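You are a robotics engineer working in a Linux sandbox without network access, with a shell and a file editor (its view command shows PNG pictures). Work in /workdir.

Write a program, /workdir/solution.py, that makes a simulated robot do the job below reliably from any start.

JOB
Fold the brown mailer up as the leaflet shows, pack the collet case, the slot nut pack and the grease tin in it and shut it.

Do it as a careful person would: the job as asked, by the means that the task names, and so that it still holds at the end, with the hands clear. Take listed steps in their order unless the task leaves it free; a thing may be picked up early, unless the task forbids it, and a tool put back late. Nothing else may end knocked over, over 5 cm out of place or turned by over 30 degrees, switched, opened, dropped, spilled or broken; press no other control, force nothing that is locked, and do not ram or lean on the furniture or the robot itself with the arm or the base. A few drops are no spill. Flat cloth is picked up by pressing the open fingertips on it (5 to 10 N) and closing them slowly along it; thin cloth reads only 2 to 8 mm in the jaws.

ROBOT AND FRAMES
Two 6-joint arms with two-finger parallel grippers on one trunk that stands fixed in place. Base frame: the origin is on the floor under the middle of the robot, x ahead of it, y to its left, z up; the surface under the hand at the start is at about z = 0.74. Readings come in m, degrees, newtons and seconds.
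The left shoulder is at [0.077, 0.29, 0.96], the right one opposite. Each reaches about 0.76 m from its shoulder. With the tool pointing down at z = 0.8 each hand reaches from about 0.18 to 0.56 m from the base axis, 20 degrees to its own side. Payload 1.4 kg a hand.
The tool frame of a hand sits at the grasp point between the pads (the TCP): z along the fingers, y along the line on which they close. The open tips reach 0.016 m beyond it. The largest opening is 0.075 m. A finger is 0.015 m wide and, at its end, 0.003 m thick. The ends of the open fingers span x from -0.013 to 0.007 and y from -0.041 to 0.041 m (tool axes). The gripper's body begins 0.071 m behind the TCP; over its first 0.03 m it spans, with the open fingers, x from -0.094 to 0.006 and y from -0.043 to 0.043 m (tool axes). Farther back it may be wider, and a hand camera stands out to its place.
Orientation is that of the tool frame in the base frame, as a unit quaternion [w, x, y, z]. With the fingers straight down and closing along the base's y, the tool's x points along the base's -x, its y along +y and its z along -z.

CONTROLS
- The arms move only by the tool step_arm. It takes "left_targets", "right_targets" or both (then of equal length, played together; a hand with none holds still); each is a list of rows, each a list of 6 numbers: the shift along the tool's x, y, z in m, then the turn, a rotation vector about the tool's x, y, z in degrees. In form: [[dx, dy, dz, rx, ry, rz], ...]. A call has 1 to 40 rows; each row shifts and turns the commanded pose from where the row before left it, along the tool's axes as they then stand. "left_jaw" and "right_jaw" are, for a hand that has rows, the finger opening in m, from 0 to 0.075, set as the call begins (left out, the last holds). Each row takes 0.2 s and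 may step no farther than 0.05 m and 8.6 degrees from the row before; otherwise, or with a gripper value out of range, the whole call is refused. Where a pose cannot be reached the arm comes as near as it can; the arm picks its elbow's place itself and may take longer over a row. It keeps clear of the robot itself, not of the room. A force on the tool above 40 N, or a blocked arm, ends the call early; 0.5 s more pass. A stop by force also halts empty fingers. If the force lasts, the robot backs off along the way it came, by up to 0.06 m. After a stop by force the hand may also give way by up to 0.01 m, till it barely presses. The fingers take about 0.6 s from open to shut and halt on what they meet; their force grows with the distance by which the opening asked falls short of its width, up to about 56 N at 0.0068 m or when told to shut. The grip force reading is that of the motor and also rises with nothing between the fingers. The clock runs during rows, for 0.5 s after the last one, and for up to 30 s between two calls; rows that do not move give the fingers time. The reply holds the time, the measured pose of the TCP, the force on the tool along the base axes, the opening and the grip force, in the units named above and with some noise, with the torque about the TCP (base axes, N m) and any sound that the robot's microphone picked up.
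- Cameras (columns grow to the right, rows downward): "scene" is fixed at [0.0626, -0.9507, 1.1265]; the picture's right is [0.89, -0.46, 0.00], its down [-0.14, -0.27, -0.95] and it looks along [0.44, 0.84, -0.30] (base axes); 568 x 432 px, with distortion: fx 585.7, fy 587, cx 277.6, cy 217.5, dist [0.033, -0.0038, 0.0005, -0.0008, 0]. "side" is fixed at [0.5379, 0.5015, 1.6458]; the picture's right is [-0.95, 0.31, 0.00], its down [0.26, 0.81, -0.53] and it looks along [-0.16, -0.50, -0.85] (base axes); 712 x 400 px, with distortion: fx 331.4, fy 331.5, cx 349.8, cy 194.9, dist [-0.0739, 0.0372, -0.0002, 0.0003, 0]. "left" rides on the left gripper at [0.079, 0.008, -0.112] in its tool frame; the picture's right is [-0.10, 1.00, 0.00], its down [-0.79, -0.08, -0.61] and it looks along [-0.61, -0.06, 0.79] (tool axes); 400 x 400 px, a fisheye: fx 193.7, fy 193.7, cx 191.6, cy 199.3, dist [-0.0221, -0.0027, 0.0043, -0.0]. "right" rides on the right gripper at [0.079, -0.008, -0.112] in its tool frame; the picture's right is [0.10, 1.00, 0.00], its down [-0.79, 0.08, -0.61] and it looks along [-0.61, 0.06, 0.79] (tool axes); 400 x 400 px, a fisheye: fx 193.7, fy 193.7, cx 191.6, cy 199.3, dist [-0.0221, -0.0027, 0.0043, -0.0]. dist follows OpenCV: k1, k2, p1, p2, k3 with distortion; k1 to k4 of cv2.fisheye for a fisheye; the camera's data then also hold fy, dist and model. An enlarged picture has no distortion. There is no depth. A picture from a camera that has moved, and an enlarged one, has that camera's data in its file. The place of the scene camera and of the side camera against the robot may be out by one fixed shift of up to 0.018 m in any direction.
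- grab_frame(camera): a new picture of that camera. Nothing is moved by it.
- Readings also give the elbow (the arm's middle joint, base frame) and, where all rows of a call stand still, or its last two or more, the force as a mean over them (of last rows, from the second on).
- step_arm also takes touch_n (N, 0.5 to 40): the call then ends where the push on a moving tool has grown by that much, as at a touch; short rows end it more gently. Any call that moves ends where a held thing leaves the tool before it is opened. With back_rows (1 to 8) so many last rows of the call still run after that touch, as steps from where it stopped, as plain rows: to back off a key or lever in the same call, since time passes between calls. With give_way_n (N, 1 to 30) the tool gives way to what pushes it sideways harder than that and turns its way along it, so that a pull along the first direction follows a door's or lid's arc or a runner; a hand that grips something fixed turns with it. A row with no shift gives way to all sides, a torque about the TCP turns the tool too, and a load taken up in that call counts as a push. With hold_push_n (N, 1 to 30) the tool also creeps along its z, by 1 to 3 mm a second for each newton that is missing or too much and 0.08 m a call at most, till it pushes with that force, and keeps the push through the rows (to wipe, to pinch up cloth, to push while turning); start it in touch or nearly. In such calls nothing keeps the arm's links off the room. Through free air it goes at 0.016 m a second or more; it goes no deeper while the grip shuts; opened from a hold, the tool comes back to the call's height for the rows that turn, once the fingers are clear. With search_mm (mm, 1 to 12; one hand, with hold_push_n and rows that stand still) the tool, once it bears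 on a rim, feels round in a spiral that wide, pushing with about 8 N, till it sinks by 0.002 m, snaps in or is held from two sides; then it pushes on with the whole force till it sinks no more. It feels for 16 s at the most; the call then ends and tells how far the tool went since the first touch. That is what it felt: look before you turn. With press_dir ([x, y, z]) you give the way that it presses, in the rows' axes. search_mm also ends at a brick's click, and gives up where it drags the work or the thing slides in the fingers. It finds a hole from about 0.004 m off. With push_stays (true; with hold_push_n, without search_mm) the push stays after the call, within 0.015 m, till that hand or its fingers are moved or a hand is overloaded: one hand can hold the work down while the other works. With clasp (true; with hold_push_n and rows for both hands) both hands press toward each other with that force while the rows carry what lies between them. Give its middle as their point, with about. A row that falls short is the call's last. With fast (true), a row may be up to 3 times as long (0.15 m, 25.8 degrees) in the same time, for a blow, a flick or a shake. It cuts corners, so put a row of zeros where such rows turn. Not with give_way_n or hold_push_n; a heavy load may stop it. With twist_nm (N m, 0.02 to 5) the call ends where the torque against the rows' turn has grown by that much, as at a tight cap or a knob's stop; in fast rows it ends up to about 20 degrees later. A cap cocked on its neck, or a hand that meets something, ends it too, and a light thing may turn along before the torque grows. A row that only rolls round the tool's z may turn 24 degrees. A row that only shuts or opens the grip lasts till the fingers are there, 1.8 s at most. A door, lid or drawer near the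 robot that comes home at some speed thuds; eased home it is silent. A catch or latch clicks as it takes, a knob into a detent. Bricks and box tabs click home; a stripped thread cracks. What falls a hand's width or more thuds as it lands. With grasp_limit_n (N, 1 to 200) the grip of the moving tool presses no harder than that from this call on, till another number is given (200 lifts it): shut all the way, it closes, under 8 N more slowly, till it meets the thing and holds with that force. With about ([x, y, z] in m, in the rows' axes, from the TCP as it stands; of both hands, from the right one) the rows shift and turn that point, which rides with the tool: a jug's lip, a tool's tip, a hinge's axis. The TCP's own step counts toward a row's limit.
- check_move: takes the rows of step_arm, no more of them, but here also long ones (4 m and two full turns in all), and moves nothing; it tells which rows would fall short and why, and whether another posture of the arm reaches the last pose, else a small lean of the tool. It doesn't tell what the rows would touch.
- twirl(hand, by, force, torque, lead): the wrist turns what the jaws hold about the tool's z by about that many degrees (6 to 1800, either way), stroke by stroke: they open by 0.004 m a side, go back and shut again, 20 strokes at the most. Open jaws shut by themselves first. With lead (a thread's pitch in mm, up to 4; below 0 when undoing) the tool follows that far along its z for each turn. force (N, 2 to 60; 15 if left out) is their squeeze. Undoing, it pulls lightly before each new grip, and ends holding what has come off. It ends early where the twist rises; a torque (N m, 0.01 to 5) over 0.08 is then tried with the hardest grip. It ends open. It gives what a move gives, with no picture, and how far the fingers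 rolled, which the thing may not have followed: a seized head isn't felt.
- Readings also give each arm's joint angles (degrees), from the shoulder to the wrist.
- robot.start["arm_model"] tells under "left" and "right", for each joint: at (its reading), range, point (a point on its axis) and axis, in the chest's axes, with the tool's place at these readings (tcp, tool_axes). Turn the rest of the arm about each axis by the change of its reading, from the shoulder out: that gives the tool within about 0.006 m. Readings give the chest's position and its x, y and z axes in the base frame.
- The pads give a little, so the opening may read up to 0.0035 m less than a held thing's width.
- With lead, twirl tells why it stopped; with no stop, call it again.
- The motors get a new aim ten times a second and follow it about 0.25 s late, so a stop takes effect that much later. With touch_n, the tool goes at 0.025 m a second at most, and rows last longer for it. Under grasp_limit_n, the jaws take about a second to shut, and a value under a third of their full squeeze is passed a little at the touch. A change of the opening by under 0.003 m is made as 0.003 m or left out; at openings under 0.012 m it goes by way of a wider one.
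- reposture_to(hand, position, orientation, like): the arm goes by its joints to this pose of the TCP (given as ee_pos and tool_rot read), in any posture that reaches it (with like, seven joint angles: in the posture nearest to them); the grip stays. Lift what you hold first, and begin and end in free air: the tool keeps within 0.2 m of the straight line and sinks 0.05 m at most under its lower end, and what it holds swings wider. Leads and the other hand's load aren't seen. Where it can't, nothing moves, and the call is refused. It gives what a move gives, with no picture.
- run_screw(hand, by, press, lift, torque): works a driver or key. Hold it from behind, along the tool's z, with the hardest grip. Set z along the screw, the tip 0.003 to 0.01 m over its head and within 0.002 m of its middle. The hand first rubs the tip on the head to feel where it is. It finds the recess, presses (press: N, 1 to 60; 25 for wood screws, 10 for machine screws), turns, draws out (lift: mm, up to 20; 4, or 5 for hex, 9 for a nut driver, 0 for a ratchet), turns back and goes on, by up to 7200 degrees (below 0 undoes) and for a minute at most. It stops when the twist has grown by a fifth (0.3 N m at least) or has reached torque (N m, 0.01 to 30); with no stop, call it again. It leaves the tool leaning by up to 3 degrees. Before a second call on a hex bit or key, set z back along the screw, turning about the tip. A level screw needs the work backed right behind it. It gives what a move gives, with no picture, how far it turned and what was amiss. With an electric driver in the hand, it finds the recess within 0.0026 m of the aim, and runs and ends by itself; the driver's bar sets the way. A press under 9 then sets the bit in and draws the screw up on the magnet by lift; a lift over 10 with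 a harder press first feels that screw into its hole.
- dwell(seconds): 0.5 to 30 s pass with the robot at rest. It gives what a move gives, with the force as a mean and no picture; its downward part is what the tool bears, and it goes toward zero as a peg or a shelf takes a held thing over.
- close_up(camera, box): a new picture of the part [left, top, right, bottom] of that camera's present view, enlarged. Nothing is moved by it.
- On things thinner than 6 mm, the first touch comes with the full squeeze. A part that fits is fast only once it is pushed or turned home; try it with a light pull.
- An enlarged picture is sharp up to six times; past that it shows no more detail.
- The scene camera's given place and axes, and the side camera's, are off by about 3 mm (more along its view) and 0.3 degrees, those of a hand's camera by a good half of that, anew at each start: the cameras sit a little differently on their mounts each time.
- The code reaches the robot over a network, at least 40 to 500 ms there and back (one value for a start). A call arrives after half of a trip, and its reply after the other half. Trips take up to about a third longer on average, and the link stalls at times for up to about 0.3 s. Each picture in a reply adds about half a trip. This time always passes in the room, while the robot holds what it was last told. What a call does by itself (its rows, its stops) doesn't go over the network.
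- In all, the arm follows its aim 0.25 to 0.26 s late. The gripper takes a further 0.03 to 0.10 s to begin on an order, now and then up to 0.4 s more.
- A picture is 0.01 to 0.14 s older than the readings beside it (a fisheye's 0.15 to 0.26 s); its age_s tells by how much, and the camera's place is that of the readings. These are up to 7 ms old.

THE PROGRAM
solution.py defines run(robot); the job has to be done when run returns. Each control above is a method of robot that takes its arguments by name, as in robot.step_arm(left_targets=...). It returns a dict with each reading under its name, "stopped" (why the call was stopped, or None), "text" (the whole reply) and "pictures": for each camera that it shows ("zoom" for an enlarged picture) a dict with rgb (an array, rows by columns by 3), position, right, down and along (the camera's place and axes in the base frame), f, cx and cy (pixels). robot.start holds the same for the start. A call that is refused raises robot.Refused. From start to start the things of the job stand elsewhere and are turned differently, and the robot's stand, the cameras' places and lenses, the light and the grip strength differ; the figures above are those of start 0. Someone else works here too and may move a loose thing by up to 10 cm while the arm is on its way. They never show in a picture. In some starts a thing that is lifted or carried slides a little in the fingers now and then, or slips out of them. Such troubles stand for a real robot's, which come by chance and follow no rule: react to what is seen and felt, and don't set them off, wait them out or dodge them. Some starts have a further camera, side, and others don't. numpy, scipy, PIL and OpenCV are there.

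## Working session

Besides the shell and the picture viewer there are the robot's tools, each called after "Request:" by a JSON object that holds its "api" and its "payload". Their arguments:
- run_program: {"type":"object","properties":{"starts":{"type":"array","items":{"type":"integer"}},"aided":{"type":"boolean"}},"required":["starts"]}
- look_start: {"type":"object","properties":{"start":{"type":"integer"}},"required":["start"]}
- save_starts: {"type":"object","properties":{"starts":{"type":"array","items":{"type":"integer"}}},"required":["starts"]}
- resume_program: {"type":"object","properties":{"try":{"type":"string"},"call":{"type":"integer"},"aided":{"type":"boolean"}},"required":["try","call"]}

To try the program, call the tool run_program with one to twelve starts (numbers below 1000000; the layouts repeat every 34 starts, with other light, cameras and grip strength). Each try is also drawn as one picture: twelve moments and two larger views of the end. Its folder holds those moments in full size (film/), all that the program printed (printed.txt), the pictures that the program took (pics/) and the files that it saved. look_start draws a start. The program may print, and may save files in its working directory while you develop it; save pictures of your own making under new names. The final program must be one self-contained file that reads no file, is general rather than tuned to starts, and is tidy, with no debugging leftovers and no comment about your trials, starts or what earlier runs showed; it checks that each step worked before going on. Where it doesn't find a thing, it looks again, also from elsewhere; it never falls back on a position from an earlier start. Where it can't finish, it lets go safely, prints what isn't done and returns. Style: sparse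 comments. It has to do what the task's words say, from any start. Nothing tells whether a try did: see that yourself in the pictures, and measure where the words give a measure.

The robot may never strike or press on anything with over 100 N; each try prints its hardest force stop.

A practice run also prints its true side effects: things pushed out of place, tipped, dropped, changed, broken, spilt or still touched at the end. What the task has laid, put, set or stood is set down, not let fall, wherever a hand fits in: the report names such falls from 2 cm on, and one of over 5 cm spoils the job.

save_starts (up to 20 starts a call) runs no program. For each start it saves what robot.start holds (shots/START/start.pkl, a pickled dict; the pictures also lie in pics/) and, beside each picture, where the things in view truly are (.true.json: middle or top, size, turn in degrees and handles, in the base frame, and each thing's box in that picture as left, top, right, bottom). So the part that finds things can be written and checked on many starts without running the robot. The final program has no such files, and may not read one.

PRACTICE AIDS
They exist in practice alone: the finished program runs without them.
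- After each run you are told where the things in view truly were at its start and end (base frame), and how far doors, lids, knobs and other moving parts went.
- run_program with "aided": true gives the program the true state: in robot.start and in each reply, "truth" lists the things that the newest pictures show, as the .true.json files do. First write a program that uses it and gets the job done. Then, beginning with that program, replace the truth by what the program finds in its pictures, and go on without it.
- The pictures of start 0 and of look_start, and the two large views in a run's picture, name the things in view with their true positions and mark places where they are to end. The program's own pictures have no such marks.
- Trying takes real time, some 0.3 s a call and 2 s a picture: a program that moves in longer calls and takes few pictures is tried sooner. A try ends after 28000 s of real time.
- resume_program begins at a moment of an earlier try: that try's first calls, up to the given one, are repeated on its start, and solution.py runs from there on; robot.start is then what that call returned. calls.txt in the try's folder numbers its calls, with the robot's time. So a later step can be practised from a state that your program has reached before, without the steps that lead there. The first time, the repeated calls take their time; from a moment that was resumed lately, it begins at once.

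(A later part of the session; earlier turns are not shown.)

```bash
cd /workdir; cat src/c_robot.py src/h_pack.py src/i_close.py
```

```text
# ---------------------------------------------------------------- the arms
BACKLASH = A([.16, .04, 0, .03, .08, .03])
SAG = A([0, .04, .085, .34, .3, 0]) * 9.8e-3
BENCH = A([380, 0, 0.])
TIP = A([0, 0, 16.])
CAMERA = A([81, 8, -122])
NO_FORCE = np.zeros(3)


def true_pose(side, q, way, fix):
    """Where the tool is at joint readings q; fix holds the offsets of the joints and of the base."""
    p, R, points, axes = forward(side, q)
    weight = np.zeros(6)
    for centre, kg, last in (((points[1] + points[2]) / 2, 1.5, 2), ((points[2] + points[3]) / 2, 1., 3),
                             (points[4], .8, 4), (p - R @ [30, 0, 90], .6, 6)):
        lever = centre - points[:last]
        weight[:last] += kg * (axes[:last, 1] * lever[:, 0] - axes[:last, 0] * lever[:, 1])
    p, R = forward(side, q + fix[:6] + SAG * weight - BACKLASH * way)[:2]
    tilt = rot(fix[9:12])
    return BENCH + tilt @ (p - BENCH) + fix[6:9], tilt @ R


class Command:
    """A pose as sent to the robot, with the joint angles and the push that it is meant to give."""

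    def __init__(self, p, R, goal, push=NO_FORCE):
        self.p, self.R, self.goal, self.push = p, R, goal, push

    def row_to(self, other):
        return np.r_[self.R.T @ (other.p - self.p) / 1000, rotvec(self.R.T @ other.R)]

    def stride(self, other):
        """The step to another command, in rows of the longest kind."""
        return (np.linalg.norm(self.row_to(other).reshape(2, 3), axis=1) / (.048, 8.3)).max()

    def toward(self, other, share):
        return Command(self.p + (other.p - self.p) * share, self.R @ rot(self.row_to(other)[3:] * share), other.goal, other.push)


class Arm:
    """One arm: its calibration, its joint friction and the pose last commanded."""

    def __init__(self, name, side, reading):
        self.name, self.side = name, side
        self.fix = np.zeros(18)
        self.lag = {1: A([.22, .55, .55, .3, .55, .43]), -1: A([.22, 1.05, .3, .65, .38, .5])}
        self.way = np.zeros(6)
        self.read(reading)
        (p, R), picture = self.shown, reading['pictures'][name]
        self.mount = R.T @ (A(picture['position']) * 1000 - TABLE - p), R.T @ np.c_[picture['right'], picture['down'], picture['along']]
        self.jaw, self.adrift, self.balance = self.width, False, None
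        self.reset()

    def read(self, reading):
        w, x, y, z = reading[self.name + '_tool_rot']
        self.shown = A(reading[self.name + '_ee_pos']) * 1000 - TABLE, Rotation.from_quat([x, y, z, w]).as_matrix()
        self.q = inverse(self.side, *self.shown)
        self.width = reading[self.name + '_width'] * 1000
        self.force = A(reading.get(self.name + '_mean force', reading[self.name + '_wrist_force']))

    def reset(self):
        self.trim = np.zeros(6)
        self.stand_at(Command(*self.shown, self.q))

    def stand_at(self, command):
        self.sent, self.goal, self.push = command, command.goal, command.push

    def pose(self, q=None):
        return true_pose(self.side, self.q if q is None else q, self.way, self.fix)

    def point(self, at=TIP):
        p, R = self.pose()
        return p + R @ at

    def solve(self, p, R):
        """Joint readings at which the tool truly has this pose."""
        pa, Ra = p, R
        for _ in range(3):
            q = inverse(self.side, pa, Ra)
            pt, Rt = self.pose(q)
            pa, Ra = pa + p - pt, R @ Rt.T @ Ra
        return inverse(self.side, pa, Ra)

    def row(self, q, at=TIP, push=NO_FORCE):
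        """Command that brings the joints to q against their friction, while the tool point pushes."""
        step = q - self.goal
        turned = (abs(step) > .06) & (np.sign(step) != self.way)
        self.way = np.where(turned, np.sign(step), self.way)
        self.trim = np.where(turned, 0, self.trim)
        self.goal, self.push = q, push
        p, R, points, axes = forward(self.side, q)
        load = np.cross(axes, p + R @ at - points) @ push / STIFFNESS
        lead = np.where(self.way > 0, self.lag[1], self.lag[-1]) * self.way
        p, R = forward(self.side, np.clip(q + load + lead + self.trim, LOW - 1, HIGH + 1))[:2]
        # The robot refuses to send its camera within 37 mm of the mounting plate; a small deficit is made up ahead.
        x, _, z = p + R @ (CAMERA * (1, self.side, 1))
        off = max(abs(z - 130) - 35, 0)
        return Command(p + (np.clip(150 + np.sqrt(37 ** 2 - off ** 2) - x, 0, 12) if off < 37 else 0, 0, 0), R, q, push)

    def learn_lag(self):
        """After a move through free air, see how far each joint trails its command."""
        behind = (inverse(self.side, self.sent.p, self.sent.R) - self.q) * self.way
        for way, lag in self.lag.items():
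            lag += np.where(self.way == way, np.clip(behind - lag, -.6, .6) * .25, 0)


class Pose:
    """The tool point `at` (tool axes) at `place` with orientation R, pushing with `push` newtons."""

    def __init__(self, place, R, at=TIP, push=NO_FORCE):
        self.place, self.R, self.at, self.push = A(place, float), R, A(at, float), A(push, float)

    def tool(self):
        return self.place - self.R @ self.at, self.R


class Rig:
    """Both arms, moved along true world poses."""

    def __init__(self, robot):
        self.robot = robot
        self.left, self.right = Arm('left', LEFT, robot.start), Arm('right', RIGHT, robot.start)
        self.arms = self.left, self.right
        self.reading = robot.start
        self.clicks = 0

    def call(self, control, **arguments):
        try:
            reply = getattr(self.robot, control)(**arguments)
        except self.robot.Refused as refusal:
            raise Trouble(f'{control} was refused: {refusal}') from None
        self.clicks += sum(line.count('click') for line in reply['text'].split('\n') if 'heard' in line)
        if 'left_ee_pos' in reply:
            self.reading = reply
            for arm in self.arms:
                arm.read(reply)
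        return reply

    def play(self, arms, stages, options):
        """Play stages, each a command for every arm, up to the first that the robot would not follow."""
        def targets(batch):
            return {arm.name + '_targets': [a[k].row_to(b[k]).tolist() for a, b in zip(batch, batch[1:])] for k, arm in enumerate(arms)}

        while len(stages) > 1:
            batch = stages[:41]
            listed = re.findall(r'fall short: row ([\d, ]+)', self.call('check_move', **targets(batch))['text'])
            short = {int(row) for rows in listed for row in rows.split(',')}
            free = min(set(range(1, 43)) - short)
            if 1 < free < len(batch) and max(a.stride(b) for a, b in zip(batch[0], batch[free])) < 1:
                del stages[1:free]
                continue
            batch = batch[:min(short, default=41)]
            reply = self.call('step_arm', **targets(batch if batch[1:] else batch * 2), **options)
            fell_short = re.search(r'out of reach.*?row (\d+)', reply['text'])
            for arm, command in zip(arms, batch[int(fell_short[1]) - 1 if fell_short else -1]):
                arm.stand_at(command)
                arm.adrift |= bool(fell_short)
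            if reply['stopped']:
                for arm in self.arms:
                    arm.reset()
                    arm.adrift = True
            if reply['stopped'] or short or fell_short:
                raise Trouble(reply['stopped'] or 'a pose is out of reach')
            del stages[:40]

    def send(self, commands, jaws=None):
        """Play a list of commands for each arm, in step."""
        stages, options = [[arm.sent for arm in commands]], {}
        for i in range(max(map(len, commands.values()))):
            pairs = [(last, seq[min(i, len(seq) - 1)]) for last, seq in zip(stages[-1], commands.values())]
            n = 1 + int(max(a.stride(b) for a, b in pairs))
            stages += [[a.toward(b, k / n) for a, b in pairs] for k in range(1, n + 1)]
        for arm, jaw in (jaws or {}).items():
            arm.jaw = float(np.clip(jaw, 0, 75))
            options[arm.name + '_jaw'] = arm.jaw / 1000
        self.play(list(commands), stages, options)
        for arm in commands:
            if np.linalg.norm(arm.pose(arm.goal)[0] - arm.pose()[0]) > 25 + 6 * np.linalg.norm(arm.push):
                arm.adrift = True
                if np.linalg.norm(arm.force) < 3:
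                    arm.reset()
                raise Trouble(f'the {arm.name} hand is not where it was sent')

    def lines(self, paths, speed=100, jaws=None, rest=1):
        """Straight lines through each arm's waypoints, in step, at `speed` mm a second."""
        rows = {arm: [] for arm in paths}
        last = {arm: (*arm.pose(arm.goal), arm.push) for arm in paths}
        for goals in zip(*paths.values()):
            legs, n = {}, 1
            for arm, goal in zip(paths, goals):
                p0, R0, push0 = last[arm]
                start, turn = p0 + R0 @ goal.at, rotvec(R0.T @ goal.R)
                legs[arm], last[arm] = (goal, start, R0, turn, push0), (*goal.tool(), goal.push)
                n = max(n, 1 + int(max(np.linalg.norm(goal.place - start) / (speed * .2),
                                       np.linalg.norm(turn) / min(6, 2 + speed / 25),
                                       np.linalg.norm(goal.push - push0) / (.8 + .25 * np.linalg.norm(push0)))))
            for arm, (goal, start, R0, turn, push0) in legs.items():
                for s in np.arange(1, n + 1) / n:
                    R = R0 @ rot(turn * s)
                    q = arm.solve(start + (goal.place - start) * s - R @ goal.at, R)
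                    if leeway(q) < -11:
                        for moved in paths:
                            moved.stand_at(moved.sent)
                        raise Trouble(f'the {arm.name} arm cannot reach')
                    rows[arm].append(arm.row(in_range(arm.side, q, goal.at), goal.at, push0 + (goal.push - push0) * s))
        self.send({arm: seq + seq[-1:] * rest for arm, seq in rows.items()}, jaws)

    def move(self, arm, *waypoints, jaw=None, **options):
        self.lines({arm: waypoints}, jaws=None if jaw is None else {arm: jaw}, **options)

    def swing(self, goals, jaws=None, rest=1):
        """Joint-wise move through free air to one pose for each arm."""
        def rows(arm):
            q0, (p, R) = arm.goal, goals[arm].tool()
            q1 = np.clip(arm.solve(p, R), LOW + 1.5, HIGH - 1.5)
            n = 1 + int(max(abs(q1 - q0).max() / 7, np.linalg.norm(p - arm.pose(q0)[0]) / 35))
            way = [arm.row(q0 + (q1 - q0) * s) for s in np.arange(1, n + 1) / n]
            return way + way[-1:] * rest

        self.send({arm: rows(arm) for arm in goals}, jaws)
        for arm in goals:
            if arm.adrift and np.linalg.norm(arm.force) < 15:
                self.resync(arm)
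                self.send({arm: rows(arm)})

    def resync(self, arm):
        """After a stop the robot's command is only roughly known: set it outright, in free air."""
        p, R = arm.shown
        x, y, z, w = Rotation.from_matrix(R).as_quat()
        with suppress(Trouble):
            reply = self.call('reposture_to', hand=arm.name, position=((p + TABLE + UP * 8) / 1000).tolist(),
                              orientation=[w, x, y, z], like=np.insert(arm.q, 2, 0).tolist())
            arm.reset()
            if not reply['stopped']:
                arm.sent, arm.adrift = Command(p + UP * 8, R, arm.q), False

    def settle(self, arm, within=1.):
        """Take out what joint friction has left of the error, in free air."""
        for _ in range(3):
            goal = arm.goal
            error = goal - arm.q
            if np.linalg.norm(arm.pose(goal)[0] - arm.pose()[0]) < within or abs(error).max() > 3:
                return
            short = np.sign(error) == arm.way
            arm.trim = arm.trim + np.where(short, error, 0)
            arm.goal = np.where(short | (abs(error) < .12), goal, arm.q)
            self.send({arm: [arm.row(goal)] * 2})

    def grip(self, arm, jaw, rows=4):
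        self.send({arm: [arm.sent] * rows}, {arm: jaw})

    def wait(self, seconds):
        self.call('dwell', seconds=seconds)


# ---------------------------------------------------------------- packing
class Packer(Folder):
    def over_berth(self, thing, height, u=None, back=0, push=0):
        R = self.axes @ Ry(thing.tilt) @ askew(180, 0, -90, DIP)
        place = self.centre + self.axes @ (thing.berth[0] if u is None else u, thing.berth[1] - back, height)
        return Pose(place, R, self.grasp(thing, place, 0, DIP).at, -push * UP)

    def inside(self, thing):
        return (abs((thing.place - self.centre) @ self.axes)[:2] < (75, 45)).all()

    def packed(self, thing):
        """Whether its place is in the box and the last views show its colour there."""
        shown = sum(view.overlap(view.colours[thing.colour], [thing.outline(view, *thing.place[:2], thing.yaw)]) for view in self.views)
        tell(self, f'{thing.name} shown {shown}')
        return shown > 40 and self.inside(thing)

    def fetch(self, thing):
        """Bring a thing to just above its berth; returns the hand that has it there, if any."""
        held = self.pick_up(thing, (DIP,), 45)
        if not held:
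            return self.park(thing, self.work_area, self.work_area)
        arm = held[0]
        try:
            self.travel({arm: self.over_berth(thing, 50, -190 * arm.side, 12)})
            self.carry(arm, thing, self.over_berth(thing, 78, -160 * arm.side, 12), self.over_berth(thing, 76, back=12),
                       self.over_berth(thing, 62, back=3), self.over_berth(thing, 40), speed=70)
            return arm
        except Trouble as trouble:
            print(f'carrying the {thing.name}: {trouble}')
        if self.holds(arm, thing):
            self.shift(arm, UP * max(90 - arm.point()[2], 0), speed=60)
            self.rig.move(arm, self.over_berth(thing, 80, -190 * arm.side, 12), speed=60)
            self.put_down(arm, thing, DIP)
        else:
            thing.place = arm.point() * (1, 1, 0)
            self.back_off()
        self.find(thing, arm)

    def stow(self, thing):
        """Set a thing down in its berth; one that should be in the box and does not show there is looked for."""
        if self.inside(thing):
            return self.find(thing)
        rig, arm = self.rig, self.fetch(thing)
        if arm:
            floor = 3 + thing.size[1] / 2 * abs(sin(thing.tilt))
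            with suppress(Trouble):
                rig.settle(arm)
                rig.move(arm, self.over_berth(thing, floor + 10), speed=50, rest=0)
                rig.move(arm, self.over_berth(thing, floor), self.over_berth(thing, floor, push=3), speed=25)
            tell(self, 'down', arm, self.over_berth(thing, 0).at * [1, arm.side, 1])
            thing.place, thing.yaw = self.over_berth(thing, 0).place, self.state[2] + 90
            rig.move(arm, self.over_berth(thing, floor), jaw=thing.size[1] + 6, rest=3)
            rig.move(arm, self.over_berth(thing, 40), self.over_berth(thing, 70, back=8), speed=60, rest=0)
            rig.move(arm, self.over_berth(thing, 90, -190 * arm.side, 20))

    def pack(self):
        for thing in self.things:
            self.attempt(f'packing the {thing.name}', lambda: self.stow(thing), None, lambda: self.packed(thing), 7, needed=False)
            if not self.inside(thing):
                raise Trouble(f'the {thing.name} is not in the mailer')
            tell(self, str(where(self)))


# ---------------------------------------------------------------- shutting
# Tuck flap, push on it, draw along it.
FLAP_BEND = ((2, 3, 0), (12, 6.2, .8), (25, 6.5, .8), (40, 6.5, .5), (70, 6.2, 0), (82, 5.7, .6))
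# Lid, tuck flap, push on the flap, push on the lid.
FLAP_IN = ((52, 86, 5.7, 3), (53, 102, 6, 4.5), (54, 118, 6.2, 5.5), (62, 116, 5.8, 6.5), (68, 110, 5.6, 6.5), (72, 105, 5.4, 6.5))


class Closer(Packer):
    def on_lid(self, arm, lid, push=0., gap=0, draw=0., along=50, u=30):
        """Fingertips on the outside of the lid."""
        return self.on_panel(arm, 'lid', {'back': 90, 'lid': lid}, (u, 107 + along, -4 - gap), lean(165, 42, 175), CORNER, A([0, draw, push]), True)

    def on_flap(self, lid, tuck, push=0., gap=0, draw=0.):
        """The left fingertips on the outside of the tuck flap, as square to it as the wrist allows."""
        R = Rx(np.clip(lid + tuck - 90, -22, 42)) @ lean(180, np.interp(tuck, (0, 50), (36, 24)), 180)
        return self.on_panel(self.left, 'tuck', {'back': 90, 'lid': lid, 'tuck': tuck}, (-35, 246, -2.5 - gap + .5 * push), R, CORNER, A([0, draw, push]), True)

    def approach_flap(self, lid, tuck):
        self.rig.swing({self.left: self.at(self.left, (-150, -10, 190), lean(172, 40, 180), CORNER)}, {self.left: 0})
        self.rig.move(self.left, self.on_flap(38, tuck / 2, 0, 22), self.on_flap(lid, tuck), speed=60, rest=0)

    def raise_lid(self):
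        """Lift a lid whose flap has stayed outside, with a finger under the flap, and bend the flap anew."""
        rig, (L, R), lid, tuck = self.rig, self.arms, self.angles['lid'], min(self.angles['tuck'], 60)

        def pose(lid, push=0., gap=0, out=0):
            return self.on_panel(L, 'tuck', {'back': 90, 'lid': lid, 'tuck': tuck}, (-40 - out, 243, 6 + gap), ACROSS, TIP - UP * 9, -push * UP, True)

        self.travel({L: pose(lid, 0, 6, 90), R: self.shim(R, 60, 30)}, {L: 0, R: 0})
        rig.move(R, self.shim(R, 12, 8), self.shim(R, 12), self.shim(R, 12, 0, 10), speed=30)
        rig.move(L, pose(lid, 0, 6), *(pose(a, 1) for a in np.linspace(lid, min(lid, 64), 2)), speed=60)
        tell(self, 'raised', L)
        rig.move(L, pose(66, 0, 4), pose(66, 0, 8, 100), speed=60)
        tell(self, 'off', L)
        self.approach_flap(50, tuck - 8)
        rig.move(L, *(self.on_flap(51, *stage) for stage in ((60, 2), (76, 4), (100, 5.5, 0, 1), (125, 5.5, 0, 1.5))), speed=35)
        tell(self, 'bent', L, CORNER)
        rig.wait(8)
        rig.move(L, self.on_flap(51, 105, 3), self.on_flap(51, 84, 1.5), speed=35)
        tell(self, 'bent', L, CORNER)
        rig.move(R, self.shim(R, 12), self.shim(R, 14, 4), self.shim(R, 50, 10), speed=40)

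    def tuck_wings(self):
        """Each hand pinches a wing, turns it in and tips the lid, which comes to rest on the right fingers."""
        rig, (L, R), back, start = self.rig, self.arms, self.angles['back'], self.angles['lid']

        def pose(arm, lid, wing, draw=0, out=0, aside=0, skew=54):
            way, wing = A([cos(skew), -sin(skew), 0]), max(wing, min(self.angles['wing' + END[arm.side]], 80))
            pose = self.on_panel(arm, 'wingL', {'back': back, 'lid': lid, 'wingL': wing}, (-108, 180, -aside) - unit((1, -1, 0)) * out, aim(way, A([0, -1, 0])))
            pose.push += self.axes @ Rx(lid) @ A([0, -.9, -.6]) * draw
            return pose

        def let_go(arm):
            rig.move(arm, pose(arm, 40, 87), jaw=18, rest=3)
            rig.move(arm, pose(arm, 39, 87, 0, 30, 0, 58), pose(arm, 25, 80, 0, 45, 50, 62), speed=60)

        self.travel({arm: pose(arm, start, 0, 0, 60) for arm in self.arms}, {arm: 36 for arm in self.arms})
        self.both(pose, (start, 0), speed=60)
        for arm in self.arms:
            rig.settle(arm)
        self.both(pose, (start, 0), jaws={arm: 0 for arm in self.arms}, rest=4)
        tell(self, 'pinched', L)
        tell(self, 'pinched', R)
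        self.both(pose, (min(start, 3), 30), (3, 60), (6, 91, .6), speed=60)
        tell(self, 'over', L)
        for arm in self.arms:
            self.still_pinched(arm)
        self.both(pose, (14, 91, 1), (41, 91, 1), speed=40)
        tell(self, 'tipped', L)
        rig.wait(4)
        rig.lines({R: [pose(R, 41, 90, 2)], L: [pose(L, 40, 88)]}, speed=40)
        let_go(L)
        self.approach_flap(38, 0)
        rig.lines({R: [pose(R, 41, 88)], L: [self.on_flap(41, 2, 1.8)]}, speed=25)
        let_go(R)
        tell(self, 'off', L, CORNER)
        rig.swing({R: self.shim(R, 70, 40)}, {R: 0})
        rig.move(R, self.shim(R, 30, 4), speed=60)
        rig.settle(R)
        rig.move(R, self.shim(R, 0, 3), self.shim(R), self.shim(R, 0, 0, 6), speed=30)
        tell(self, 'shim', R, TIP - UP * 9)

    def bend_flap(self):
        """Bend the flap while the lid rests on the right fingers, then draw these out."""
        rig, (L, R) = self.rig, self.arms
        for tuck, push, draw in FLAP_BEND:
            rig.move(L, self.on_flap(51, tuck, push, 0, draw), speed=35)
        rig.move(R, self.shim(R), self.shim(R, 5, 3), self.shim(R, 50, 10), speed=40)
        tell(self, 'unshim', L, CORNER)

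    def press_home(self, share):
        """Hold the flap bent in while the other hand presses the lid down."""
        rig, (L, R) = self.rig, self.arms
        rig.swing({R: self.at(R, (-150, 40, 125), lean(165, 42, 175), CORNER)})
        rig.move(R, self.on_lid(R, 50, 0, 20), self.on_lid(R, 50), speed=60)
        for lid, tuck, push, press in FLAP_IN:
            rig.lines({L: [self.on_flap(lid, tuck, push * share)], R: [self.on_lid(R, lid, press * share, 0, 1)]}, speed=30)
            tell(self, f'{lid} {tuck}', L, CORNER)
        rig.move(L, self.on_flap(72, 103), self.on_flap(66, 100, 0, 25), self.on_flap(60, 90, 0, 60), speed=40)
        tell(self, 'off', R, CORNER)
        for step in ((80, 8), (90, 12), (90, 20)):
            rig.move(R, self.on_lid(R, *step), speed=30)
            tell(self, f'{step}', R, CORNER)
        rig.wait(8)
        rig.move(R, self.on_lid(R, 90), self.on_lid(R, 90, 0, 50), speed=30)
        tell(self, 'off')

    def shut(self):
        def reached(*angles):
            expected.update(zip(('lid', 'tuck', 'wingL', 'wingR'), angles))

        def step():
            again = self.angles['lid'] > 35
            if again:
                reached((55, 15), (self.angles['tuck'], 10), (87, 4), (87, 4))
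                self.raise_lid()
            else:
                self.square_box()
                reached((20, 15), (0, 6), (50, 20), (50, 20))
                self.tuck_wings()
                reached((50, 15), (40, 20), (87, 4), (87, 4))
                self.bend_flap()
            reached((60, 20), (50, 20), (87, 4), (87, 4))
            self.press_home(.75 if again else 1)
            reached((90, 8), (90, 20), (90, 0), (90, 0))

        expected = {}
        self.attempt('shutting the lid', step, expected, lambda: self.stand(78, 'lid') and self.stand(65, 'tuck'), 4)
        if len(self.locked) < 2:
            raise Trouble('a side wall is no longer locked')
```

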